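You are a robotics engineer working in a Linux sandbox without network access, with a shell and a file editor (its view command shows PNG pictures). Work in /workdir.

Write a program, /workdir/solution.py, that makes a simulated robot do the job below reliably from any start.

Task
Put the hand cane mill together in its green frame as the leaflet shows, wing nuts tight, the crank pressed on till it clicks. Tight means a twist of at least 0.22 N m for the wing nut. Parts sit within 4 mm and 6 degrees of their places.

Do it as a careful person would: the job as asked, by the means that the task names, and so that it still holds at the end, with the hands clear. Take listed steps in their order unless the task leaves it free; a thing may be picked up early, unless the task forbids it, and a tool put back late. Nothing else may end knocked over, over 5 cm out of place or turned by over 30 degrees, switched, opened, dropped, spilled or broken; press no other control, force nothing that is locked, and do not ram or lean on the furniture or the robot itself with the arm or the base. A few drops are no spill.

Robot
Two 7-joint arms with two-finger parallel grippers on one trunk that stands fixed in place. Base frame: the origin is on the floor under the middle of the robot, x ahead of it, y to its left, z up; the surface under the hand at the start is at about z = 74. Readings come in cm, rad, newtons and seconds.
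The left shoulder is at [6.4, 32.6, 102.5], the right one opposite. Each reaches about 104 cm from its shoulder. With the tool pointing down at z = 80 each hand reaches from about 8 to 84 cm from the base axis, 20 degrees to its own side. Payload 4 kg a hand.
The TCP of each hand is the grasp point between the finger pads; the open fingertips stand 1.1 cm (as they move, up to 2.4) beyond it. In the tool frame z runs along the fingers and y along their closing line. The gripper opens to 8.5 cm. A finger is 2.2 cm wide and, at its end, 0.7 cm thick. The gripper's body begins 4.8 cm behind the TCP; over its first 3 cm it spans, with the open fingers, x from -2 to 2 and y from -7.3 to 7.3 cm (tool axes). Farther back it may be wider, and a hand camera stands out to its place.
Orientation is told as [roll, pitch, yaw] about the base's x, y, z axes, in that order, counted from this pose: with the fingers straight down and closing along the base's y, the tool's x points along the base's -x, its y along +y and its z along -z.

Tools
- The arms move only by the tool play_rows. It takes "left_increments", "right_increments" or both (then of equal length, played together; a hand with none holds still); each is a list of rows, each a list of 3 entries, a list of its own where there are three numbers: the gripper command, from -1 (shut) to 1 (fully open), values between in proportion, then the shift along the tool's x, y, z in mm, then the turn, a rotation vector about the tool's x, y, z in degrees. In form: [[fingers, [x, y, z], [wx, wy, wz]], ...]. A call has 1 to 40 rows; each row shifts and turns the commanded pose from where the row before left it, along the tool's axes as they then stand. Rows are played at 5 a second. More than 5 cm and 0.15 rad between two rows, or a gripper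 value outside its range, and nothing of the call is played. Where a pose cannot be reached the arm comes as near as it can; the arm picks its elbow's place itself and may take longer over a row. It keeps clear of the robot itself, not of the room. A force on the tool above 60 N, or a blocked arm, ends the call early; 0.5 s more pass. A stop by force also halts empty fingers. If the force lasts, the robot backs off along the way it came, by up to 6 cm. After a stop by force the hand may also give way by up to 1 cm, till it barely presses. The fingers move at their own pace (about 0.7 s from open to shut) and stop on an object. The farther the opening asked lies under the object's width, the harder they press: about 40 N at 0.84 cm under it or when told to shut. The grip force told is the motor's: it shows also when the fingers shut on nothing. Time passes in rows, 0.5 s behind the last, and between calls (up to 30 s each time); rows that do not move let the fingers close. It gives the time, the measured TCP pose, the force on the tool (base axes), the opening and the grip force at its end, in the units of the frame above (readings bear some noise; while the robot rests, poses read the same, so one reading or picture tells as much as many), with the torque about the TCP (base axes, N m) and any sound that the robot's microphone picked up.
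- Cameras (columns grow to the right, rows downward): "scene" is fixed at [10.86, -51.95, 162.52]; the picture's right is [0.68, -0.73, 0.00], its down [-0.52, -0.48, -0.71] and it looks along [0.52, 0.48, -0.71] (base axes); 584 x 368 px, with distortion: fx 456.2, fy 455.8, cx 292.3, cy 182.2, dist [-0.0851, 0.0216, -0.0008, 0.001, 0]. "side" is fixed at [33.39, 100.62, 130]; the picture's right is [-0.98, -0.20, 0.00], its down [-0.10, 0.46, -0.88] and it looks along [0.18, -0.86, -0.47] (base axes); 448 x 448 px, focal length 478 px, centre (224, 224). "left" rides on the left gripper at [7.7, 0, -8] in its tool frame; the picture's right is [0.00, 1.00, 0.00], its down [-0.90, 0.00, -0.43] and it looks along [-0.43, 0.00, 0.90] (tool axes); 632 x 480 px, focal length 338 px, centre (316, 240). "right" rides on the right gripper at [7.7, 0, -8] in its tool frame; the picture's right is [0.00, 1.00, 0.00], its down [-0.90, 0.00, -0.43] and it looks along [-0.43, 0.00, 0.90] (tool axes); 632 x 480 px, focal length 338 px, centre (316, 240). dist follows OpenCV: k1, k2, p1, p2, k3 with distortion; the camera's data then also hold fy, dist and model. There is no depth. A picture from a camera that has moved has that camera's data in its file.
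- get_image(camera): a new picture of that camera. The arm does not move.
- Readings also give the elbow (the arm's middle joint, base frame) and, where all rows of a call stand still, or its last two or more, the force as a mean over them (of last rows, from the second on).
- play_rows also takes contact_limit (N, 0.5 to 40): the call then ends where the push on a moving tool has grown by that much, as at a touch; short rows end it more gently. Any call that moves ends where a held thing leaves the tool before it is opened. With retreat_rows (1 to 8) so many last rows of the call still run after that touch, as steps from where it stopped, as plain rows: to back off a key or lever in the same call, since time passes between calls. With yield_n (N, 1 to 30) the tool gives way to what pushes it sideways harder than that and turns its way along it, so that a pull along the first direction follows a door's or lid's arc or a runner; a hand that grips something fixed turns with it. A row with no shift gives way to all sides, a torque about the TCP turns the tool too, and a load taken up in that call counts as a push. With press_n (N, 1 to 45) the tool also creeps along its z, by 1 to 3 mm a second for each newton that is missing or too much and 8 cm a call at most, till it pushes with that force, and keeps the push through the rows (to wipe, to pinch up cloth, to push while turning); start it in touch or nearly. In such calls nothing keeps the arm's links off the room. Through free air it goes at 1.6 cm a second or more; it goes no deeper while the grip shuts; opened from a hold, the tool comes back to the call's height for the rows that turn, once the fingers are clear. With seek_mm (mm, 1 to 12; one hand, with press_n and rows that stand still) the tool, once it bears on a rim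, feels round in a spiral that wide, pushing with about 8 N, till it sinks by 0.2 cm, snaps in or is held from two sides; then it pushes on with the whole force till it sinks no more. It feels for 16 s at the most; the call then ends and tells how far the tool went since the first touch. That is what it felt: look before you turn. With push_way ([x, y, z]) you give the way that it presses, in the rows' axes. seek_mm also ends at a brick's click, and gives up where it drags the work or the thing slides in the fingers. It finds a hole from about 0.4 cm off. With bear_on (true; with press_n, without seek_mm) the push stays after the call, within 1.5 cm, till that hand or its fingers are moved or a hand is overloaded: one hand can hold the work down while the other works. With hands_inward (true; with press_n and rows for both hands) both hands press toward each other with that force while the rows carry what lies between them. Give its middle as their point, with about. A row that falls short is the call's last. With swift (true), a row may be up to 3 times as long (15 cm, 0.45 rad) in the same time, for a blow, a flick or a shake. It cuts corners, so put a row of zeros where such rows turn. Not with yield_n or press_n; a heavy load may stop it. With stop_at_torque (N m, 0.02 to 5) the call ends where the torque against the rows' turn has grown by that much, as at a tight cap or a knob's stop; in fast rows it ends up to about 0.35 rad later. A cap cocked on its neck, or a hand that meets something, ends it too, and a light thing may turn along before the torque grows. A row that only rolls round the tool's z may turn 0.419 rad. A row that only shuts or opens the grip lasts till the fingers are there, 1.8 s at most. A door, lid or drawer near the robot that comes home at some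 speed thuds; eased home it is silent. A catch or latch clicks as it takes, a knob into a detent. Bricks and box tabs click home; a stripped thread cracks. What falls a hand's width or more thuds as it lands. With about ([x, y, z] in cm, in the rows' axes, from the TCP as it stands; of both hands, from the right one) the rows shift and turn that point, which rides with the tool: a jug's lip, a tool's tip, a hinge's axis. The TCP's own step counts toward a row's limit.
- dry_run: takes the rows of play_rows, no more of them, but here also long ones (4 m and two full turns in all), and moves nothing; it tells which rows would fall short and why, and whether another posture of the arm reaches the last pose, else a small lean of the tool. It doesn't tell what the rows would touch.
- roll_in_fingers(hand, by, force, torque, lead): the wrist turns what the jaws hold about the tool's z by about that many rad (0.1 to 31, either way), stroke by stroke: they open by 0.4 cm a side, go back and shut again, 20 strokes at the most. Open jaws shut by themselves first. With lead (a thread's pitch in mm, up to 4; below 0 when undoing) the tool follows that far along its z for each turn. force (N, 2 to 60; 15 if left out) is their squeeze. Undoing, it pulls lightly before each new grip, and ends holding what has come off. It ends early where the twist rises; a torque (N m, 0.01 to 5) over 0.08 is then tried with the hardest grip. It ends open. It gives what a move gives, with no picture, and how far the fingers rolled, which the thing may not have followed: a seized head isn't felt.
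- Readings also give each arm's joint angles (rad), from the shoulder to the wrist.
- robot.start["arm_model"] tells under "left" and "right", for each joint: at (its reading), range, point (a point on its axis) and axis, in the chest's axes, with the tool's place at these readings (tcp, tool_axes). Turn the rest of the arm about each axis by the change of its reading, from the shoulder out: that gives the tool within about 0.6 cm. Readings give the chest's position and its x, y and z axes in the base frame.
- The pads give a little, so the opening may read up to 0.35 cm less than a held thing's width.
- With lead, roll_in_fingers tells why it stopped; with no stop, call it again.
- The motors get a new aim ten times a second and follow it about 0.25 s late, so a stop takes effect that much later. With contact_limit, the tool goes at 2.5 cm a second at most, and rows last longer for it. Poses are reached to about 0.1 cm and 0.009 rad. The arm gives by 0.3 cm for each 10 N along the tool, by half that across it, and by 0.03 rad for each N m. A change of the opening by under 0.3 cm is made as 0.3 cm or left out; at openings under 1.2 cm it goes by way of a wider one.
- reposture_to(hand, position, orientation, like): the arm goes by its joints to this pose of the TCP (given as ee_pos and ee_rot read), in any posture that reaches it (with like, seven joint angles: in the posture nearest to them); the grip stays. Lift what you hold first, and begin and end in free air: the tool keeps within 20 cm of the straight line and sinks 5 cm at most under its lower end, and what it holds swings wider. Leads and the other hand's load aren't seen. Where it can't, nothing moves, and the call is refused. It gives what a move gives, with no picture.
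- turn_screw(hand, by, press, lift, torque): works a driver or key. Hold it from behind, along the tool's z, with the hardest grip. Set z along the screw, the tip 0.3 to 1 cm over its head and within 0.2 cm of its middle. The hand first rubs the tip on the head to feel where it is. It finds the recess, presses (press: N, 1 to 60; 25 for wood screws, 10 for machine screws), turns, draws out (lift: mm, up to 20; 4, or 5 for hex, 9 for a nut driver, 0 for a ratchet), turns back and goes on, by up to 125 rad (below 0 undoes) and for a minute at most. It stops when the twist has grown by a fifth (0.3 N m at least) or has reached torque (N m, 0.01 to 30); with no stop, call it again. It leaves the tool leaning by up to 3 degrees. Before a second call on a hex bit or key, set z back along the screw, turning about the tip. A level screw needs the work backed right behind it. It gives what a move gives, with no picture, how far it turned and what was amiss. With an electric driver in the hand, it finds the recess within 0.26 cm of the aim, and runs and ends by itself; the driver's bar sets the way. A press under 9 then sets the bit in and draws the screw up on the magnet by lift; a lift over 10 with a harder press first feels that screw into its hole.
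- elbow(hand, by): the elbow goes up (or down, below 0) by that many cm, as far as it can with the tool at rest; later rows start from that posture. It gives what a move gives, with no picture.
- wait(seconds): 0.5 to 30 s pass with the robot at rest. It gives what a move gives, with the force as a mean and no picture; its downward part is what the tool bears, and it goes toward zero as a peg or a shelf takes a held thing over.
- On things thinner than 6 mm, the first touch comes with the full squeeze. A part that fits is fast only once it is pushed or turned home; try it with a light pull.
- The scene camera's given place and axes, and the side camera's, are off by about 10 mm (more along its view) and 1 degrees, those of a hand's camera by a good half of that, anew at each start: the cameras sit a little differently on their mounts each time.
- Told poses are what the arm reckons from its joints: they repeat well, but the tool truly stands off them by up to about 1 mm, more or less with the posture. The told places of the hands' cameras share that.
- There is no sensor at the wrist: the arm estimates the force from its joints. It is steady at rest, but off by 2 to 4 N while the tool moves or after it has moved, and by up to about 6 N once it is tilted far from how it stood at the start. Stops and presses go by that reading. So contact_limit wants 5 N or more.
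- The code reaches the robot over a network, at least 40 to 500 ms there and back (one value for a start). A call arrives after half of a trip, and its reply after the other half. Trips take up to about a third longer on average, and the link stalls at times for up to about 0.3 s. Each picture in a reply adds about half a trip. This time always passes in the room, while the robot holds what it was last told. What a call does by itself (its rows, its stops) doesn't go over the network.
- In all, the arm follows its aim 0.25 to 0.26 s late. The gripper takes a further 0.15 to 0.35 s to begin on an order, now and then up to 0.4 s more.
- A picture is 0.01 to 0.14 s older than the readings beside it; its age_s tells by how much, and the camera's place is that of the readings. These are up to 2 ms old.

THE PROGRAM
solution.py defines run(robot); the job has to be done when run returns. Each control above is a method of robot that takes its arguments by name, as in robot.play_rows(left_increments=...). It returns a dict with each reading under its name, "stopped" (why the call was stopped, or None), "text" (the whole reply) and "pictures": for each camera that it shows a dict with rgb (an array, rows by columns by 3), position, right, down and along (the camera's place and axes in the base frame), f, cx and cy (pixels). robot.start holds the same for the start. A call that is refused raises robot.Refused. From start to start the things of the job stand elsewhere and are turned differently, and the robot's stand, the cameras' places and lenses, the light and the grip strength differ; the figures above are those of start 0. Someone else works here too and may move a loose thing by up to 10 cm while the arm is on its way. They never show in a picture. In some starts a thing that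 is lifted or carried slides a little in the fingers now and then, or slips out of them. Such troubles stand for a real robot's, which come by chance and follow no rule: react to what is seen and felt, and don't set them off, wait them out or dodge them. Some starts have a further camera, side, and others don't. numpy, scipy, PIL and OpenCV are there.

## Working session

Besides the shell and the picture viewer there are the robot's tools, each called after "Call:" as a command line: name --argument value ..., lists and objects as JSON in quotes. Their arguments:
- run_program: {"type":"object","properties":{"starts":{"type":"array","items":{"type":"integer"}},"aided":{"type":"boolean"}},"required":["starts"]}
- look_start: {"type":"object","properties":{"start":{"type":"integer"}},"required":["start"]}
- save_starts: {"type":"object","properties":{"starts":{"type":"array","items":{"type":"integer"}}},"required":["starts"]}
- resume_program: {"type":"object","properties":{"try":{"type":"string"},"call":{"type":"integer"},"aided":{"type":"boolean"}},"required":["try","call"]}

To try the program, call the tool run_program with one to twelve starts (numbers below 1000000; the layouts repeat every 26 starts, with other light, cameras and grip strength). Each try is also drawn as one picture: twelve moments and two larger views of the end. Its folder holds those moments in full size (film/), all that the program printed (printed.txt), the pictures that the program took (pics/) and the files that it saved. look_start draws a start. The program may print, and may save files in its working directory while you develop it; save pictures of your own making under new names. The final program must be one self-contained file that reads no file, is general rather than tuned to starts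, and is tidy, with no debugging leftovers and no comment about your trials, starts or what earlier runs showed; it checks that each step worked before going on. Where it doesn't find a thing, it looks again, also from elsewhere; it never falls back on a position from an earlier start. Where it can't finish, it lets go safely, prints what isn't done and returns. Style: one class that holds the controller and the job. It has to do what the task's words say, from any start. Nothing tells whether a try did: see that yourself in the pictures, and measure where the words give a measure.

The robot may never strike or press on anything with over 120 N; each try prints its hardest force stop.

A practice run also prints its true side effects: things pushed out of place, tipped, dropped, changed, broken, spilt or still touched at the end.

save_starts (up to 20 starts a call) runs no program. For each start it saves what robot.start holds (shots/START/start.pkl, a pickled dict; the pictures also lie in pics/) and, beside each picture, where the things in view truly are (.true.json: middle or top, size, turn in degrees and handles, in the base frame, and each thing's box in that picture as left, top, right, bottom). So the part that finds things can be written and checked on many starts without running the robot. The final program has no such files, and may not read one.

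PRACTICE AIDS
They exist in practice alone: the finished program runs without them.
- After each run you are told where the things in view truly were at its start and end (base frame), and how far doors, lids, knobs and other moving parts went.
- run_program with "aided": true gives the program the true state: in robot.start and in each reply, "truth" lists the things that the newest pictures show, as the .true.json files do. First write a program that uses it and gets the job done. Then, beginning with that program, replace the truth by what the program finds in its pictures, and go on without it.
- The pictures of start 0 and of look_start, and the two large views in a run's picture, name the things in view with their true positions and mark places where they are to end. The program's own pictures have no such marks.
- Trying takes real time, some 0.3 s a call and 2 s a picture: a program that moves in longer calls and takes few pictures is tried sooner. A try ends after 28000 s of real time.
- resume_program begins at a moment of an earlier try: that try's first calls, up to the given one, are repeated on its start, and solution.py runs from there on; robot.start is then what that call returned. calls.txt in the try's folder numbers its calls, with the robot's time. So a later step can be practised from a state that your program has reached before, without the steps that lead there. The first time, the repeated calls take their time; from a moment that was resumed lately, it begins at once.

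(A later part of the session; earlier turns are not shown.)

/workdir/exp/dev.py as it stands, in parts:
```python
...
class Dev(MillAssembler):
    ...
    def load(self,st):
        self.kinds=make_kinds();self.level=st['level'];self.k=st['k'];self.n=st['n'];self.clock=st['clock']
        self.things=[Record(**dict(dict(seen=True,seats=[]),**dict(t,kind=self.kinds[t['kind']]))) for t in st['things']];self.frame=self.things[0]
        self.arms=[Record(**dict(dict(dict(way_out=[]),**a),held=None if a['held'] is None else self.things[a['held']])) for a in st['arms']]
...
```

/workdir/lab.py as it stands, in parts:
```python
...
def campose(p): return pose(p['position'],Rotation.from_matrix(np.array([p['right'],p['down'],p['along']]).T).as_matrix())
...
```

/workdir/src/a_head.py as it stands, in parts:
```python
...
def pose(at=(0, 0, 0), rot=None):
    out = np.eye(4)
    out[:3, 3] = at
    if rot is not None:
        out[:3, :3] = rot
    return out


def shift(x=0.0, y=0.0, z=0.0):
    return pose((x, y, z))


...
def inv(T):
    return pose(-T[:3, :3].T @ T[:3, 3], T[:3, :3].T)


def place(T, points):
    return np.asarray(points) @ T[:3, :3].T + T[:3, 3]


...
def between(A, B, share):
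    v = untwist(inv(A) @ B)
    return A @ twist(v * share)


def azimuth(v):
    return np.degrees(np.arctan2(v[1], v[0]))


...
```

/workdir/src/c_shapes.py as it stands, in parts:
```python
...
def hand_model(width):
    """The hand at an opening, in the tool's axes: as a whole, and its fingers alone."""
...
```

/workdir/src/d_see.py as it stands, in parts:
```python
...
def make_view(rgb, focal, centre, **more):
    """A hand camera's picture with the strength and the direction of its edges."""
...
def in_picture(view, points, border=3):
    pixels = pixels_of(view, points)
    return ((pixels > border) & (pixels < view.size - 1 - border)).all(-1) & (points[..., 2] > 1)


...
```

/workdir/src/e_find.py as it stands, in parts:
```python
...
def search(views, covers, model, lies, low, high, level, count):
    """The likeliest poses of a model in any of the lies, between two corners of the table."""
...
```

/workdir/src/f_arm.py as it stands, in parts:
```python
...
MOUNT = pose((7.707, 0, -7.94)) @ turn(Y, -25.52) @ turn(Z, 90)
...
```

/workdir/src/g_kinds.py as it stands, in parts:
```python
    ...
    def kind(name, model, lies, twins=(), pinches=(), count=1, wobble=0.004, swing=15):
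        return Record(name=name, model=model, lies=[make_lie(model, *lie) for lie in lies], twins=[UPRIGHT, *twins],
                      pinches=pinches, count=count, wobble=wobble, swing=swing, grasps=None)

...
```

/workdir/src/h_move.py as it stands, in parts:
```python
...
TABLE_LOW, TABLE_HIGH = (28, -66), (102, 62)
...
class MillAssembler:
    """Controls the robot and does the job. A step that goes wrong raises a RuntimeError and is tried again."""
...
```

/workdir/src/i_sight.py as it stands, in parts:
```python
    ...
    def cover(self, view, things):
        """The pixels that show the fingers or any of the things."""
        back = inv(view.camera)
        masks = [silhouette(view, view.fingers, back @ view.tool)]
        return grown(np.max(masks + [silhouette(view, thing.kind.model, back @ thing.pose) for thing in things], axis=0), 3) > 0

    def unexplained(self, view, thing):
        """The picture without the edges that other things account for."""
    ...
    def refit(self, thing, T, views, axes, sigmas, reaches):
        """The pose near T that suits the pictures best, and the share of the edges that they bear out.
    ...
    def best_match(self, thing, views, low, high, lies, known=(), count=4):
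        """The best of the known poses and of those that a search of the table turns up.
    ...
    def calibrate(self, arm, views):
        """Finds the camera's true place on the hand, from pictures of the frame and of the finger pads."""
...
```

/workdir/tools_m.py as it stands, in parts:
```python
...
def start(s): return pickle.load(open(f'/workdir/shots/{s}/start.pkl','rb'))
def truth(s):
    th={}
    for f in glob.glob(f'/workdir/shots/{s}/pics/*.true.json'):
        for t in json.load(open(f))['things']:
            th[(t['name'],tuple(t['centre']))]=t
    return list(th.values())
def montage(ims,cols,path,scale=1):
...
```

```bash
cd /workdir; ls runs/034_start36 | grep -v '^[ovs][0-9]' ; grep -n -E "survey|SURVEY|DROPP|FIND|find |tumbled|TROUBLE|PLAN|SITS|ROUGH" runs/034_start36/log.txt | cut -c1-260 | head -120
```

```text
calls.txt
film
film.png
log.txt
pics
printed.txt
solution.py
6:12 t26  survey frame q0.81 [62.6  10.86 83.2 ]
19:42 t71  survey leaflet q0.92 [95.21  2.43 87.46]
20:42 t71  survey long roller q0.39 [57.61 35.01 77.53]
21:42 t71  survey short roller q0.61 [49.33 36.8  77.47]
22:42 t71  survey roller rest q0.64 [53.04 35.25 75.76]
23:42 t71  survey juice pan q0.77 [75.33 26.79 75.52]
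24:42 t71  survey pulp strainer q0.76 [74.64 52.8  75.37]
25:42 t71  survey gear guard q0.80 [ 72.65 -39.72  79.51]
26:42 t71  survey top bridge q0.87 [ 59.93 -12.37  75.12]
27:42 t71  survey feed chute q0.74 [77.38  7.1  74.96]
28:42 t71  survey crank q0.76 [ 70.64 -27.76  75.15]
29:42 t71  survey tall block q0.76 [46.07  7.32 76.32]
30:42 t71  survey tall block q0.70 [ 76.14 -13.89  76.31]
31:42 t71  survey short block q0.65 [ 38.89 -17.76  75.58]
32:42 t71  survey short block q0.65 [73.39 -6.03 75.56]
33:42 t71  survey wing nut q0.56 [ 58.38 -37.35  74.6 ]
34:42 t71  survey wing nut q0.55 [ 81.69 -30.35  74.62]
35:42 t71 FIND long roller
41:54 t123  find long roller 3 q0.54 [57.02 33.96 77.59] [0. 0. 1.] []
42:54 t123  tumbled q0.55 [57.01 33.96 77.7 ] [-0.11  0.    0.99] cpu24
43:54 t123 SURVEY [('frame', [62.7, 10.6]), ('leaflet', [95.2, 2.4]), ('long roller', [57.0, 34.0]), ('short roller', [49.3, 36.8]), ('roller rest', [53.0, 35.3]), ('juice pan', [75.3, 26.8]), ('pulp strainer', [74.6, 52.8]), ('gear guard', [72.6, -39.7]), ('t
45:54 t123 PLAN juice pan left  w0.1 cost3.9 legs1 lean14@-2 cam-3 -> lean15@-90 cam-90 [62.73 10.02 74.9 ] cpu0.6
55:64 t163 PLAN juice pan left held w0.1 cost3.4 legs1 lean15@-1 cam-3 -> lean15@-90 cam-90 [62.73 10.02 74.9 ] cpu0.1
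73:76 t182 SITS juice pan True q0.84 L2230 [-0.02  0.01  0.03] [ 0.12 -0.07  0.31]
75:76 t182 PLAN pulp strainer left  w0.1 cost3.4 legs1 lean0@-97 cam-86 -> lean0@157 cam-90 [62.73 10.02 77.07] cpu0.7
85:86 t198 PLAN pulp strainer left held w0.1 cost3.2 legs1 lean0@-127 cam-86 -> lean0@157 cam-90 [62.73 10.02 77.07] cpu0.2
103:99 t218 SITS pulp strainer True q0.83 L1267 [ 0.05 -0.03  0.05] [ 0.12 -0.3   0.03]
105:99 t218 PLAN short roller left  w4.4 cost3.2 legs1 lean0@81 cam79 -> lean0@157 cam90 [63.93 10.02 82.4 ] cpu0.5
115:110 t238 PLAN short roller left held w4.4 cost3.0 legs1 lean0@128 cam79 -> lean0@157 cam90 [63.93 10.02 82.4 ] cpu0.1
135:124 t254 SITS short roller True q0.74 L1062 [0.04 0.02 0.03] [-0.12  0.01  0.06]
137:124 t254 PLAN tall block left  w2.1 cost4.3 legs1 lean0@-83 cam-33 -> lean0@157 cam0 [63.93 15.62 82.41] cpu2.2
147:135 t274 PLAN tall block left held w2.1 cost4.1 legs1 lean0@-12 cam-32 -> lean0@157 cam0 [63.93 15.62 82.41] cpu0.4
167:149 t291 SITS tall block True q0.66 L292 [ 0.01 -0.01 -0.  ] [ 0.02 -0.    0.03]
169:149 t291 PLAN tall block right  w2.1 cost4.5 legs1 lean15@-19 cam-20 -> lean15@0 cam0 [63.94  4.42 82.4 ] cpu1.0
180:162 t311 PLAN tall block right held w2.1 cost4.0 legs1 lean15@-19 cam-21 -> lean15@0 cam0 [63.94  4.42 82.4 ] cpu0.4
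181:163 t313 DROPPED tall block [68.17 -2.15 87.  ]
184:166 t317 TROUBLE dropped ['ile "solution.py", line 1568, in advance', 'File "solution.py", line 1436, in insert', 'File "solution.py", line 960, in travel', 'solution.py", line 1679, in follow_route']
188:168 t322 FIND tall block
192:178 t335  find tall block 3 q0.69 [76.1  -3.38 75.4 ] [-1. -0.  0.] []
193:178 t335 PLAN tall block right  w2.1 cost11.6 legs2 lean15@-10 cam-11 -> lean15@60 cam60 [ 78.17 -12.97  75.49] cpu1.2
203:189 t354 PLAN tall block right held w2.1 cost9.4 legs2 lean15@-10 cam-10 -> lean15@60 cam60 [ 78.17 -12.97  75.49] cpu1.1
209:196 t365 PLAN tall block right  w2.1 cost5.4 legs1 lean45@60 cam60 -> lean45@0 cam-180 [63.94  4.42 82.4 ] cpu0.7
213:199 t368 PLAN tall block right  w2.1 cost10.0 legs2 lean15@61 cam61 -> lean15@60 cam60 [ 48.83 -29.03  75.49] cpu1.3
219:204 t374 PLAN tall block right  w2.1 cost5.4 legs1 lean45@60 cam60 -> lean45@0 cam-180 [63.94  4.42 82.4 ] cpu0.6
229:215 t388 PLAN tall block right held w2.1 cost4.4 legs1 lean45@61 cam60 -> lean45@0 cam-180 [63.94  4.42 82.4 ] cpu0.4
243:225 t407 SITS tall block True q0.65 L277 [0.01 0.03 0.01] [ 0.03  0.02 -0.05]
245:225 t407 PLAN long roller left  w4.4 cost3.0 legs1 lean0@65 cam79 -> lean0@157 cam90 [63.93 10.02 87.08] cpu0.3
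256:239 t431 PLAN long roller left held w4.4 cost2.8 legs1 lean0@77 cam79 -> lean0@157 cam90 [63.93 10.02 87.08] cpu0.1
276:253 t446 SITS long roller True q0.63 L1350 [0.   0.   0.03] [-0.07  0.01 -0.19]
278:253 t446 PLAN short block right  w2.1 cost5.6 legs1 lean30@19 cam19 -> lean30@0 cam0 [63.93 15.62 88.09] cpu1.2
289:266 t466 PLAN short block right held w2.1 cost4.7 legs1 lean30@20 cam20 -> lean30@0 cam0 [63.93 15.62 88.09] cpu0.4
290:267 t469 DROPPED short block [73.35 -5.97 93.02]
293:270 t473 TROUBLE dropped ['ile "solution.py", line 1568, in advance', 'File "solution.py", line 1436, in insert', 'File "solution.py", line 960, in travel', 'solution.py", line 1679, in follow_route']
297:272 t477 FIND short block
301:282 t490  find short block 3 q0.65 [73.09 -5.17 75.55] [ 0. -0.  1.] []
302:282 t490 PLAN short block left  w2.1 cost5.6 legs1 lean30@19 cam19 -> lean30@0 cam0 [63.93 15.62 88.09] cpu1.0
313:295 t513 PLAN short block left held w2.1 cost4.7 legs1 lean30@20 cam19 -> lean30@0 cam0 [63.93 15.62 88.09] cpu0.4
330:307 t526 SITS short block True q0.73 L253 [-0.01 -0.    0.01] [ 0.   -0.01 -0.07]
332:307 t526 PLAN short block left  w2.1 cost4.2 legs1 lean0@168 cam-115 -> lean0@157 cam0 [63.94  4.42 87.08] cpu1.1
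342:318 t545 PLAN short block left held w2.1 cost3.9 legs1 lean0@-147 cam-116 -> lean0@157 cam0 [63.94  4.42 87.08] cpu0.5
356:328 t560 SITS short block True q0.70 L349 [ 0.02  0.01 -0.01] [0.02 0.06 0.01]
358:328 t560 PLAN gear guard right  w6.2 cost4.8 legs1 lean45@22 cam22 -> lean45@90 cam90 [63.92 19.02 79.02] cpu0.8
369:341 t579 PLAN gear guard right held w6.2 cost3.5 legs1 lean45@22 cam22 -> lean45@90 cam90 [63.92 19.02 79.02] cpu0.4
383:351 t596 SITS gear guard True q0.80 L734 [0.03 0.03 0.01] [-0.22  0.1   0.05]
385:351 t596 PLAN top bridge left  w1.0 cost3.4 legs1 lean0@-139 cam38 -> lean0@157 cam-90 [63.94 10.02 90.39] cpu0.5
396:363 t619 PLAN top bridge left held w1.0 cost2.7 legs1 lean0@-5 cam38 -> lean0@157 cam-90 [63.94 10.02 90.39] cpu0.1
413:375 t635 SITS top bridge True q0.81 L960 [0.03 0.06 0.03] [ 0.07 -0.19  0.06]
415:375 t635 PLAN none wing nut
416:375 t635 ROUGH ('right', 2.3, array([ 0.3 ,  0.17, -0.94]), array([ 0.5 , -0.87,  0.  ])) cpu0.7
427:390 t661 DROPPED wing nut [ 79.35 -30.82  79.93]
429:393 t666 TROUBLE dropped ['e "solution.py", line 1716, in set_aside', 'e "solution.py", line 1412, in set_aside', 'File "solution.py", line 960, in travel', 'solution.py", line 1679, in follow_route']
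433:395 t671 FIND wing nut
437:405 t683  find wing nut 3 q0.50 [ 77.9  -32.34  74.59] [-0.19  0.96 -0.19] []
438:405 t683  tumbled q0.58 [ 77.92 -32.35  74.41] [-0.23  0.96 -0.19] cpu19
439:405 t683 PLAN none wing nut
440:405 t683 ROUGH None cpu0.1
441:405 t683 TROUBLE no grip takes the wing nut ['File "solution.py", line 1615, in fit', 'ile "solution.py", line 1750, in advance', 'ile "solution.py", line 1554, in advance', 'File "solution.py", line 1380, in pluck']
444:406 t706 FIND wing nut
448:415 t719  find wing nut 3 q0.58 [ 77.91 -32.35  74.4 ] [-0.23  0.96 -0.19] []
449:415 t719  tumbled q0.59 [ 77.91 -32.34  74.35] [-0.22  0.95 -0.21] cpu17
450:415 t719 PLAN none wing nut
451:415 t719 ROUGH None cpu0.1
452:415 t719 TROUBLE no grip takes the wing nut ['File "solution.py", line 1615, in fit', 'ile "solution.py", line 1750, in advance', 'ile "solution.py", line 1554, in advance', 'File "solution.py", line 1380, in pluck']
455:416 t740 FIND wing nut
459:425 t752  find wing nut 3 q0.56 [ 77.92 -32.35  74.4 ] [-0.23  0.96 -0.19] []
460:425 t752  tumbled q0.57 [ 77.92 -32.34  74.38] [-0.22  0.95 -0.21] cpu17
461:425 t752 PLAN none wing nut
462:425 t752 ROUGH None cpu0.1
463:425 t752 TROUBLE no grip takes the wing nut ['File "solution.py", line 1615, in fit', 'ile "solution.py", line 1750, in advance', 'ile "solution.py", line 1554, in advance', 'File "solution.py", line 1380, in pluck']
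466:426 t773 FIND wing nut
470:435 t786  find wing nut 3 q0.55 [ 77.92 -32.35  74.4 ] [-0.23  0.96 -0.19] []
471:435 t786  tumbled q0.56 [ 77.92 -32.34  74.39] [-0.21  0.96 -0.2 ] cpu18
472:435 t786 PLAN none wing nut
473:435 t786 ROUGH None cpu0.1
474:435 t786 TROUBLE no grip takes the wing nut ['File "solution.py", line 1615, in fit', 'ile "solution.py", line 1750, in advance', 'ile "solution.py", line 1554, in advance', 'File "solution.py", line 1380, in pluck']
477:436 t807 FIND wing nut
481:445 t819  find wing nut 3 q0.57 [ 77.9  -32.34  74.39] [-0.23  0.96 -0.19] []
482:445 t819  tumbled q0.58 [ 77.91 -32.34  74.38] [-0.22  0.95 -0.2 ] cpu19
483:445 t819 PLAN none wing nut
484:445 t819 ROUGH None cpu0.1
485:445 t819 TROUBLE no grip takes the wing nut ['File "solution.py", line 1615, in fit', 'ile "solution.py", line 1750, in advance', 'ile "solution.py", line 1554, in advance', 'File "solution.py", line 1380, in pluck']
488:446 t842 FIND wing nut
492:455 t855  find wing nut 3 q0.56 [ 77.92 -32.35  74.39] [-0.23  0.96 -0.19] []
493:455 t855  tumbled q0.57 [ 77.93 -32.35  74.37] [-0.21  0.96 -0.21] cpu17
494:455 t855 PLAN none wing nut
495:455 t855 ROUGH None cpu0.1
496:455 t855 TROUBLE no grip takes the wing nut ['File "solution.py", line 1615, in fit', 'ile "solution.py", line 1750, in advance', 'ile "solution.py", line 1554, in advance', 'File "solution.py", line 1380, in pluck']
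499:456 t875 FIND wing nut
503:465 t888  find wing nut 3 q0.58 [ 77.91 -32.35  74.39] [-0.23  0.96 -0.19] []
504:465 t888  tumbled q0.58 [ 77.92 -32.35  74.38] [-0.2   0.96 -0.21] cpu18
505:465 t888 PLAN none wing nut
506:465 t888 ROUGH None cpu0.1
507:465 t888 TROUBLE no grip takes the wing nut ['File "solution.py", line 1615, in fit', 'ile "solution.py", line 1750, in advance', 'ile "solution.py", line 1554, in advance', 'File "solution.py", line 1380, in pluck']
510:466 t909 FIND wing nut
514:475 t922  find wing nut 3 q0.55 [ 77.91 -32.34  74.39] [-0.23  0.96 -0.19] []
515:475 t922  tumbled q0.55 [ 77.92 -32.34  74.37] [-0.21  0.95 -0.21] cpu18
516:475 t922 PLAN none wing nut
517:475 t922 ROUGH None cpu0.1
518:475 t922 TROUBLE no grip takes the wing nut ['File "solution.py", line 1615, in fit', 'ile "solution.py", line 1750, in advance', 'ile "solution.py", line 1554, in advance', 'File "solution.py", line 1380, in pluck']
521:476 t943 FIND wing nut
```

```bash
cd /workdir; cat lab.py; cat tools_m.py | head -30
```

```text
import pickle,sys,glob,time
exec(compile(''.join(open(f).read() for f in sorted(glob.glob('/workdir/src/[a-y]_*.py'))),'src','exec'))
from tools_m import montage
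np.set_printoptions(precision=3,suppress=True,linewidth=170)
def overlay(view,model,T,blockers=(),k=1,im=None,col=None):
    s=sight_of(view,model,T,blockers,3)
    if im is None: im=cv2.resize(view.rgb,None,fx=k,fy=k,interpolation=cv2.INTER_CUBIC)
    m=misses(s,place(T,s.points),0.9)[1]
    for p,w in zip(s.start,m): cv2.circle(im,tuple(np.round((p+.5)*k-.5).astype(int)),1 if k>1 else 0,col or ((0,255,255) if w>.4 else (255,0,0)),-1)
    return im
def campose(p): return pose(p['position'],Rotation.from_matrix(np.array([p['right'],p['down'],p['along']]).T).as_matrix())
_K=None
def load_dump(f):
    global _K
    _K=_K or make_kinds();d=pickle.load(open(f,'rb'))
    m=MillAssembler.__new__(MillAssembler);m.kinds=_K;m.level=74.
    m.things=[Record(kind=_K[n],pose=T) for n,T in d['things']];m.frame=m.things[0]
    w=d.get('width',min(d['widths']))
    v=make_view(d['rgb'],d['f'],d['c'],tool=d['tool'],camera=d['camera'],fingers=hand_model(round(max(w,0),1)).fingers)
    return m,v,m.things[d['thing']],d
def load_state(f):
    global _K
    _K=_K or make_kinds();st=pickle.load(open(f,'rb'))
    m=MillAssembler.__new__(MillAssembler);m.kinds=_K;m.level=st['level'];m.k=st['k']
    m.things=[Record(**dict(dict(seen=True,seats=[]),**dict(t,kind=_K[t['kind']]))) for t in st['things']];m.frame=m.things[0]
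    m.arms=[Record(**dict(a,held=None if a['held'] is None else m.things[a['held']])) for a in st['arms']]
    return m
def de(T):
    z=T[:3,2];return 'lean%.0f@%.0f cam%.0f'%(np.degrees(np.arccos(-z[2].clip(-1,1))),np.degrees(np.arctan2(z[1],z[0])),np.degrees(np.arctan2(T[1,0],T[0,0])))
import pickle,numpy as np,cv2,json,glob
def start(s): return pickle.load(open(f'/workdir/shots/{s}/start.pkl','rb'))
def truth(s):
    th={}
    for f in glob.glob(f'/workdir/shots/{s}/pics/*.true.json'):
        for t in json.load(open(f))['things']:
            th[(t['name'],tuple(t['centre']))]=t
    return list(th.values())
def montage(ims,cols,path,scale=1):
    h=max(i.shape[0] for i in ims);w=max(i.shape[1] for i in ims)
    rows=(len(ims)+cols-1)//cols
    M=np.zeros((rows*h,cols*w,3),np.uint8)
    for k,i in enumerate(ims):
        if i.ndim==2: i=np.dstack([i]*3)
        M[k//cols*h:k//cols*h+i.shape[0],k%cols*w:k%cols*w+i.shape[1]]=i
    if scale!=1: M=cv2.resize(M,None,fx=scale,fy=scale,interpolation=cv2.INTER_AREA if scale<1 else cv2.INTER_CUBIC)
    cv2.imwrite(path,M[...,::-1])
```

```bash
cd /workdir; python -c "
from tools_m import *
for t in truth(36):
    if 'roll' in t['name']: print(t['name'],t['centre'],t['size'],t['yaw'])
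"; ls runs/034_start36/pics | head -30; for r in runs/0{2[6-9],3}*; do grep -h -E "survey (long|short) roller" $r/log.txt 2>/dev/null | awk -v r=$r '{printf "%s %s %s ", r, $4,$6} END{if(NR)print ""}'; done | head -50
```

```text
short roller [57.4, 35.3, 77.6] [4.6, 4.6, 15.2] 169.0
long roller [49.1, 35.5, 77.6] [4.6, 4.6, 18.0] 169.0
roller rest [53.1, 35.3, 75.9] [14.0, 13.6, 3.8] -101.0
000_left.json
000_left.png
000_right.json
000_right.png
000_scene.json
000_scene.png
000_side.json
000_side.png
005_left.json
005_left.png
008_left.json
008_left.png
012_left.json
012_left.png
015_left.json
015_left.png
019_left.json
019_left.png
022_left.json
022_left.png
026_left.json
026_left.png
027_right.json
027_right.png
033_right.json
033_right.png
037_right.json
037_right.png
040_right.json
040_right.png
runs/026_start17 long q0.68 runs/026_start17 short q0.71 
runs/026_start23 long q0.68 runs/026_start23 short q0.69 
runs/026_start3 long q0.58 runs/026_start3 short q0.54 
runs/026_start5 long q0.67 runs/026_start5 short q0.67 
runs/026_start7 long q0.65 runs/026_start7 short q0.65 
runs/026_start8 long q0.60 runs/026_start8 short q0.63 
runs/031_start11 long q0.58 runs/031_start11 short q0.60 
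runs/031_start16 long q0.65 runs/031_start16 short q0.65 
runs/031_start2 long q0.63 runs/031_start2 short q0.64 
runs/031_start23 long q0.67 runs/031_start23 short q0.69 
runs/031_start5 long q0.66 runs/031_start5 short q0.67 
runs/031_start8 long q0.61 runs/031_start8 short q0.61 
runs/032_start23 long q0.67 runs/032_start23 short q0.70 
runs/032_start5 long q0.66 runs/032_start5 short q0.68 
runs/032_start8 long q0.62 runs/032_start8 short q0.64 
runs/033_start23 long q0.68 runs/033_start23 short q0.70 
runs/033_start5 long q0.66 runs/033_start5 short q0.68 
runs/033_start8 long q0.62 runs/033_start8 short q0.62 
runs/034_start28 long q0.58 runs/034_start28 short q0.61 
runs/034_start31 long q0.60 runs/034_start31 short q0.64 
runs/034_start33 long q0.66 runs/034_start33 short q0.68 
runs/034_start36 long q0.39 runs/034_start36 short q0.61 
runs/034_start42 long q0.64 runs/034_start42 short q0.66 
runs/034_start49 long q0.68 runs/034_start49 short q0.72 
```

```bash
cd /workdir; python -c "
from tools_m import *
import cv2,glob
fs=sorted(glob.glob('runs/034_start36/pics/*left*.png'))[:6]
print(fs)
ims=[cv2.imread(f)[...,::-1] for f in fs]
ims+= [cv2.imread('runs/034_start36/o0054.jpg')[...,::-1][::1][:0]] if 0 else []
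montage(ims,3,'tmp/a.png',0.85)
"
```

```text
['runs/034_start36/pics/000_left.png', 'runs/034_start36/pics/005_left.png', 'runs/034_start36/pics/008_left.png', 'runs/034_start36/pics/012_left.png', 'runs/034_start36/pics/015_left.png', 'runs/034_start36/pics/019_left.png']
```

View /workdir/tmp/a.png

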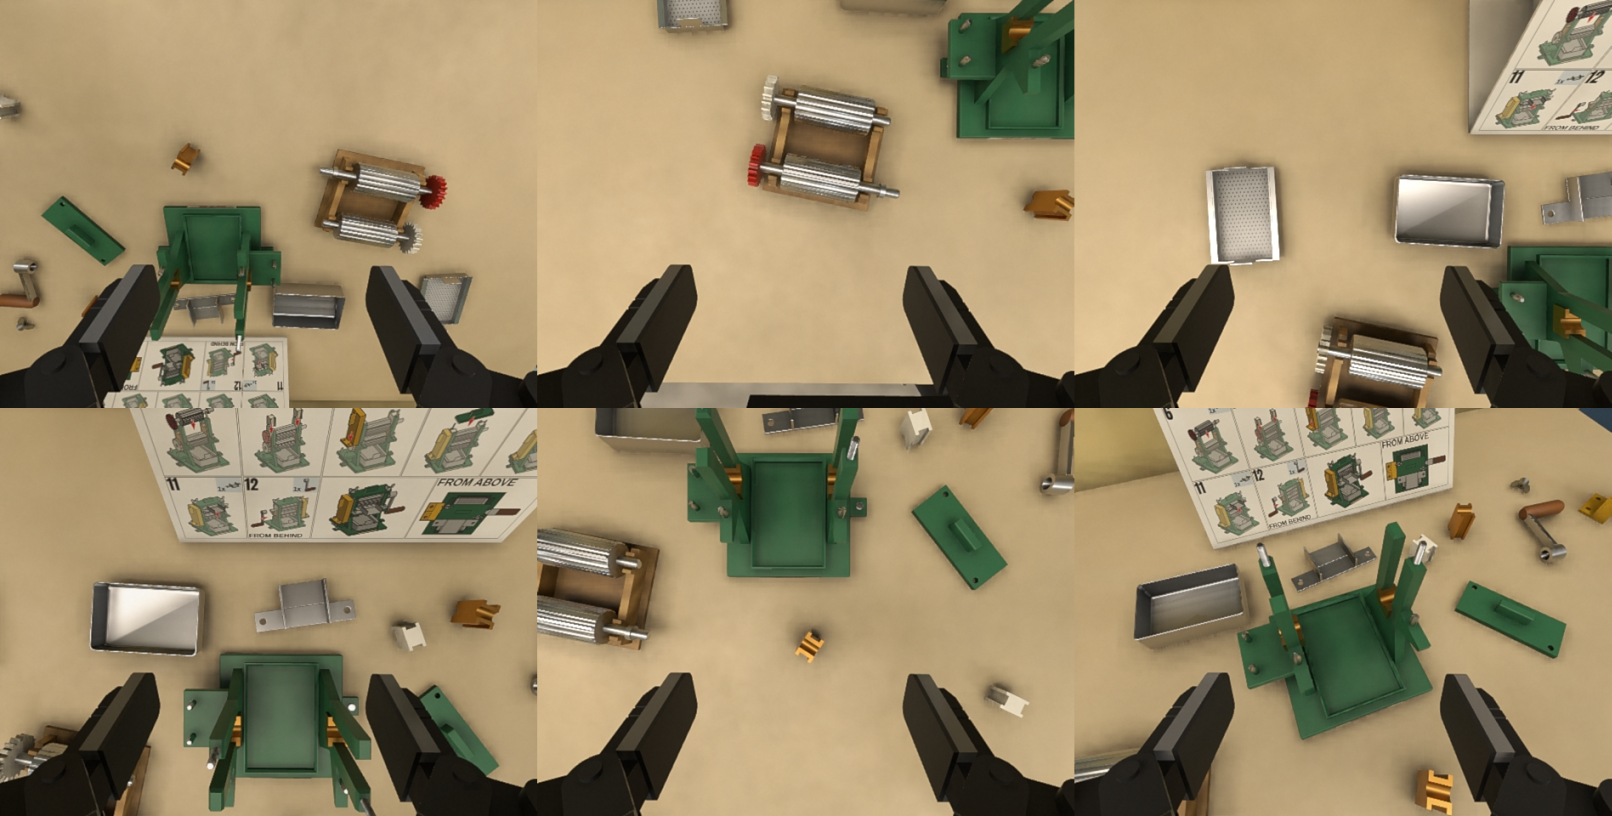

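```bash
cd /workdir; cat runs/034_start36/pics/005_left.json | head -c 700; echo; cat > surv.py <<'E'
from lab import *
import json,re
from tools_m import start,truth
def survey_views(run):
    s=int(re.search(r'start(\d+)',run).group(1));st=start(s%26)
    m=MillAssembler(Record(start=st,Refused=ValueError))
    fs=sorted(glob.glob(run+'/pics/*.json'),key=lambda f:int(f.split('/')[-1].split('_')[0]));fs=[f for f in fs if '/000_' not in f and 'true' not in f][:14]
    m.frame=Record(kind=m.kinds['frame'],pose=shift(x=100),fitted=True,seats=[]);views=[];places=[]
    for arm,own in zip(m.arms,(fs[:7],fs[7:])):
        vs=[]
        for f in own:
            p=json.load(open(f));assert arm.name in f
            T=campose(p)@inv(MOUNT)
            vs.append(make_view(cv2.imread(f[:-4]+'png')[...,::-1].copy(),p['f'],(p['cx'],p['cy']),tool=T,camera=T@MOUNT,fingers=hand_model(8.5).fingers))
        if not places:
            m.frame.pose=m.best_match(m.frame,vs[2:4],(50,-25),(80,25),m.frame.kind.lies).pose;m.things=[m.frame]
        m.calibrate(arm,vs);views+=vs;places.append(m.frame.pose)
    m.frame.pose=between(*places,.5);m.level=m.frame.pose[2,3]
    return m,views,truth(s%26)
E
cat > tmp/s1.py <<'E'
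from surv import *
m,views,tr=survey_views('runs/034_start36')
k=m.kinds['leaflet'];th=Record(kind=k,pose=shift(x=100),seats=[]);th.pose=m.best_match(th,views,TABLE_LOW,TABLE_HIGH,k.lies[:1]).pose;m.things.append(th)
for name in ('long roller','short roller'):
    k=m.kinds[name];th=Record(kind=k,pose=shift(x=100),seats=[])
    bare=[m.unexplained(v,th) for v in views];covers=[m.cover(v,m.things) for v in views]
    t=time.time();found=search(bare,covers,k.model,k.lies[:1],TABLE_LOW,TABLE_HIGH,m.level,10);print(time.time()-t)
    for T in found:
        middle=place(T,k.model.middle);seeing=[v for v in bare if in_picture(v,place(inv(v.camera),middle),-10)]
        r=m.refit(th,T,seeing,pose(middle),[1,1,.03,.004,.004,.2],(7,4,3))
        print(name,T[:3,3],'%.0f'%azimuth(T[:3,1]),'->',r.pose[:3,3],'%.0f'%azimuth(r.pose[:3,1]),'%.2f'%r.support)
E
python -c "exec(open('tmp/s1.py').read())"
```

```text
{"position": [46.28, 37.96, 112.01], "right": [0.0002, -1.0, -0.0006], "down": [-0.9999, -0.0003, 0.0117], "along": [-0.0117, 0.0006, -0.9999], "f": 338.5, "cx": 316.0, "cy": 240.0, "age_s": 0.014}
1.6724145412445068
long roller [58.07  34.135 77.525] 82 -> [58.026 34.283 77.505] 85 0.38
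long roller [57.86  34.278 77.525] -105 -> [57.468 34.49  77.534] -105 0.39
long roller [53.529 35.228 77.525] 52 -> [53.619 35.325 77.535] 51 0.22
long roller [52.27  35.532 77.525] -60 -> [52.28 35.24 77.53] -61 0.21
long roller [57.93  39.065 77.525] -98 -> [57.809 38.31  77.475] -98 0.32
long roller [52.522 41.86  77.525] -15 -> [52.405 42.033 77.519] -16 0.25
long roller [49.53  39.065 77.525] -98 -> [49.601 38.528 77.533] -100 0.34
long roller [ 77.06  -18.678  77.525] 105 -> [ 77.414 -18.581  77.547] 105 0.12
long roller [51.34  28.8   77.525] -0 -> [51.37  28.845 77.535] -2 0.27
long roller [77.13  12.665 77.525] -98 -> [77.034 12.633 77.537] -96 0.17
1.5056796073913574
short roller [56.902 34.757 77.525] 82 -> [57.17  34.468 77.453] 79 0.63
short roller [49.09  35.873 77.525] 82 -> [49.169 36.    77.471] 79 0.61
short roller [57.134 34.138 77.525] -98 -> [57.153 34.481 77.487] -101 0.49
short roller [53.054 36.146 77.525] 41 -> [53.124 36.02  77.514] 44 0.18
short roller [52.888 42.49  77.525] -16 -> [52.669 42.765 77.548] -12 0.32
short roller [59.366 46.415 77.525] -98 -> [59.052 47.001 77.508] -96 0.23
short roller [50.623 31.099 77.525] -0 -> [50.693 30.862 77.525] 5 0.28
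short roller [54.452 42.03  77.525] 164 -> [54.538 42.384 77.553] 166 0.29
short roller [73.759 24.704 77.525] 90 -> [73.384 24.62  77.502] 85 0.33
short roller [73.643 26.326 77.525] -82 -> [73.576 26.216 77.507] -86 0.28
```

```bash
cd /workdir; grep -E "survey (long|short|roller)|DROPP|FIND|find |tumbled|TROUBLE|SITS|ROUGH|place .* False|rows .*(touch|force|block)" runs/034_start33/log.txt | cut -c1-200 | head -90
```

```text
42 t73  survey long roller q0.66 [55.31 36.65 77.56]
42 t73  survey short roller q0.68 [63.37 38.71 77.56]
42 t73  survey roller rest q0.72 [59.26 37.56 75.89]
42 t73  survey short block q0.64 [ 64.85 -32.9   75.58]
42 t73  survey short block q0.56 [ 41.63 -30.08  75.58]
57 t128 TROUBLE stopped in row 5 (left hand): the held thing left the tool ['File "solution.py", line 1436, in insert', 'File "solution.py", line 960, in travel', 'solution.py", line 1680, in follow_r
59 t132 FIND juice pan
69 t148  find juice pan 3 q0.82 [76.34 37.52 75.55] [-0. -0.  1.] []
93 t187 SITS juice pan True q0.72 L1299 [0.   0.   0.01] [ 0.07 -0.27 -0.24]
114 t221   rows 6 {'contact_limit': 8} [56.85, 9.92, 82.01] F [1.0, -0.2, -0.5] T -0.13 w 0.21 stopped in row 5 (left hand): the force on the tool changed by as much as was asked; the commanded pose n
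126 t229 SITS pulp strainer True q0.80 L1292 [0.02 0.02 0.08] [ 0.19 -0.36  0.17]
140 t254 TROUBLE stopped in row 6 (left hand): the held thing left the tool ['File "solution.py", line 1436, in insert', 'File "solution.py", line 960, in travel', 'solution.py", line 1680, in follow_
142 t258 FIND short roller
152 t274  find short roller 3 q0.70 [63.84 38.7  77.59] [0. 0. 1.] []
177 t311 SITS short roller True q0.51 L977 [ 0.01 -0.03  0.03] [0.19 0.   0.16]
190 t334 TROUBLE stopped in row 5 (left hand): the held thing left the tool ['File "solution.py", line 1436, in insert', 'File "solution.py", line 960, in travel', 'solution.py", line 1680, in follow_
192 t338 FIND tall block
202 t353  find tall block 3 q0.76 [46.16 19.62 75.03] [0. 1. 0.] []
241 t426   rows 29 {'contact_limit': 8} [63.89, 15.54, 88.7] F [-2.9, 0.8, 1.6] T -0.02 w 2.08 stopped in row 29 (left hand): the force on the tool changed by as much as was asked; the commanded pose 
245 t430 SITS tall block True q0.63 L307 [ 0.   -0.04  0.  ] [0.04 0.02 0.  ]
260 t468 TROUBLE the tall block isn't seen in the fingers ['ile "solution.py", line 1750, in advance', 'ile "solution.py", line 1565, in advance', ' "solution.py", line 1719, in check_grip', ' "soluti
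262 t470 FIND tall block
272 t487  find tall block 3 q0.73 [ 62.95 -22.2   76.28] [-0.  0.  1.] []
295 t523 SITS tall block True q0.67 L329 [ 0.03  0.02 -0.01] [-0.05  0.05 -0.02]
323 t561 SITS long roller True q0.77 L1316 [ 0.01  0.09 -0.  ] [0.11 0.01 0.11]
348 t596 SITS short block True q0.63 L242 [0.01 0.   0.01] [-0.    0.01  0.03]
371 t629 SITS short block True q0.62 L302 [0.01 0.01 0.01] [ 0.04 -0.02  0.  ]
384 t655 DROPPED gear guard [ 70.62 -41.65  96.7 ]
387 t660 TROUBLE dropped ['ile "solution.py", line 1568, in advance', 'File "solution.py", line 1436, in insert', 'File "solution.py", line 960, in travel', 'solution.py", line 1679, in follow_route']
389 t665 FIND gear guard
399 t679  find gear guard 3 q0.84 [ 77.99 -33.82  76.95] [ 1.  0. -0.] []
460 t777 SITS gear guard True q0.83 L1299 [0.07 0.   0.08] [ 0.2  -0.03 -0.02]
482 t808 SITS top bridge True q0.81 L694 [ 0.02 -0.04 -0.  ] [-0.16 -0.19 -0.06]
492 t830   rows 10 {'contact_limit': 5} [63.5, -8.71, 76.22] F [0.9, 0.6, 0.5] T -0.02 w 4.64 stopped in row 8 (left hand): the force on the tool changed by as much as was asked; the commanded pose no
602 t1028 SITS wing nut True q0.67 L312 [-0.02 -0.02  0.  ] [ 0.03 -0.    0.  ]
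602 t1028 ROUGH None cpu0.2
602 t1028 TROUBLE no grip takes the wing nut ['File "solution.py", line 1615, in fit', 'ile "solution.py", line 1750, in advance', 'ile "solution.py", line 1554, in advance', 'File "solution.py", line
603 t1030 FIND wing nut
615 t1049  find wing nut 3 q0.56 [ 87.39 -22.71  74.56] [-0.19  0.96 -0.19] []
615 t1049  tumbled q0.57 [ 87.4  -22.71  74.47] [-0.2   0.96 -0.2 ] cpu20
615 t1049 ROUGH None cpu0.1
615 t1049 TROUBLE no grip takes the wing nut ['File "solution.py", line 1615, in fit', 'ile "solution.py", line 1750, in advance', 'ile "solution.py", line 1554, in advance', 'File "solution.py", line
616 t1072 FIND wing nut
625 t1086  find wing nut 3 q0.57 [ 87.38 -22.7   74.6 ] [-0.19  0.96 -0.19] []
625 t1086  tumbled q0.58 [ 87.4  -22.71  74.51] [-0.22  0.95 -0.23] cpu19
625 t1086 ROUGH ('right', 2.9, array([ 0.35,  0.35, -0.87]), array([ 0.71, -0.71, -0.  ])) cpu0.2
633 t1118   rows 11 {'contact_limit': 5} [86.68, -23.68, 76.47] F [-0.6, -0.5, -0.5] T 0.06 w 4.12 stopped in row 9 (right hand): the force on the tool changed by as much as was asked; the commanded p
640 t1129   rows 12 {'contact_limit': 6} [59.02, -33.0, 76.99] F [-2.1, 0.3, 2.1] T -0.04 w 1.11 stopped in row 12 (right hand): the force on the tool changed by as much as was asked; the commanded po
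642 t1132 FIND wing nut
651 t1146  find wing nut 3 q0.60 [ 59.6  -32.76  74.59] [-0.19  0.96 -0.19] []
659 t1160   rows 10 {'contact_limit': 5} [60.08, -32.76, 76.18] F [0.2, 1.3, 1.0] T 0.1 w 4.6 stopped in row 7 (right hand): the force on the tool changed by as much as was asked; the commanded pose n
669 t1174   rows 5 {'contact_limit': 5} [46.77, -18.99, 76.61] F [0.2, -5.7, 1.9] T 0.24 w 3.36 stopped in row 5 (right hand): the force on the tool changed by as much as was asked; the commanded pose
775 t1357 SITS wing nut True q0.64 L309 [-0.03 -0.    0.01] [ 0.01  0.01 -0.01]
798 t1388 SITS feed chute True q0.74 L1374 [ 0.06 -0.05  0.05] [-0.07 -0.02  0.12]
809 t1412   rows 11 {'contact_limit': 5} [70.8, -18.08, 76.49] F [-0.8, -0.7, 0.2] T 0.1 w 3.63 stopped in row 8 (right hand): the force on the tool changed by as much as was asked; the commanded pose
833 t1444 SITS crank True q0.75 L819 [0.07 0.07 0.07] [  0.63 104.33   0.01]
```

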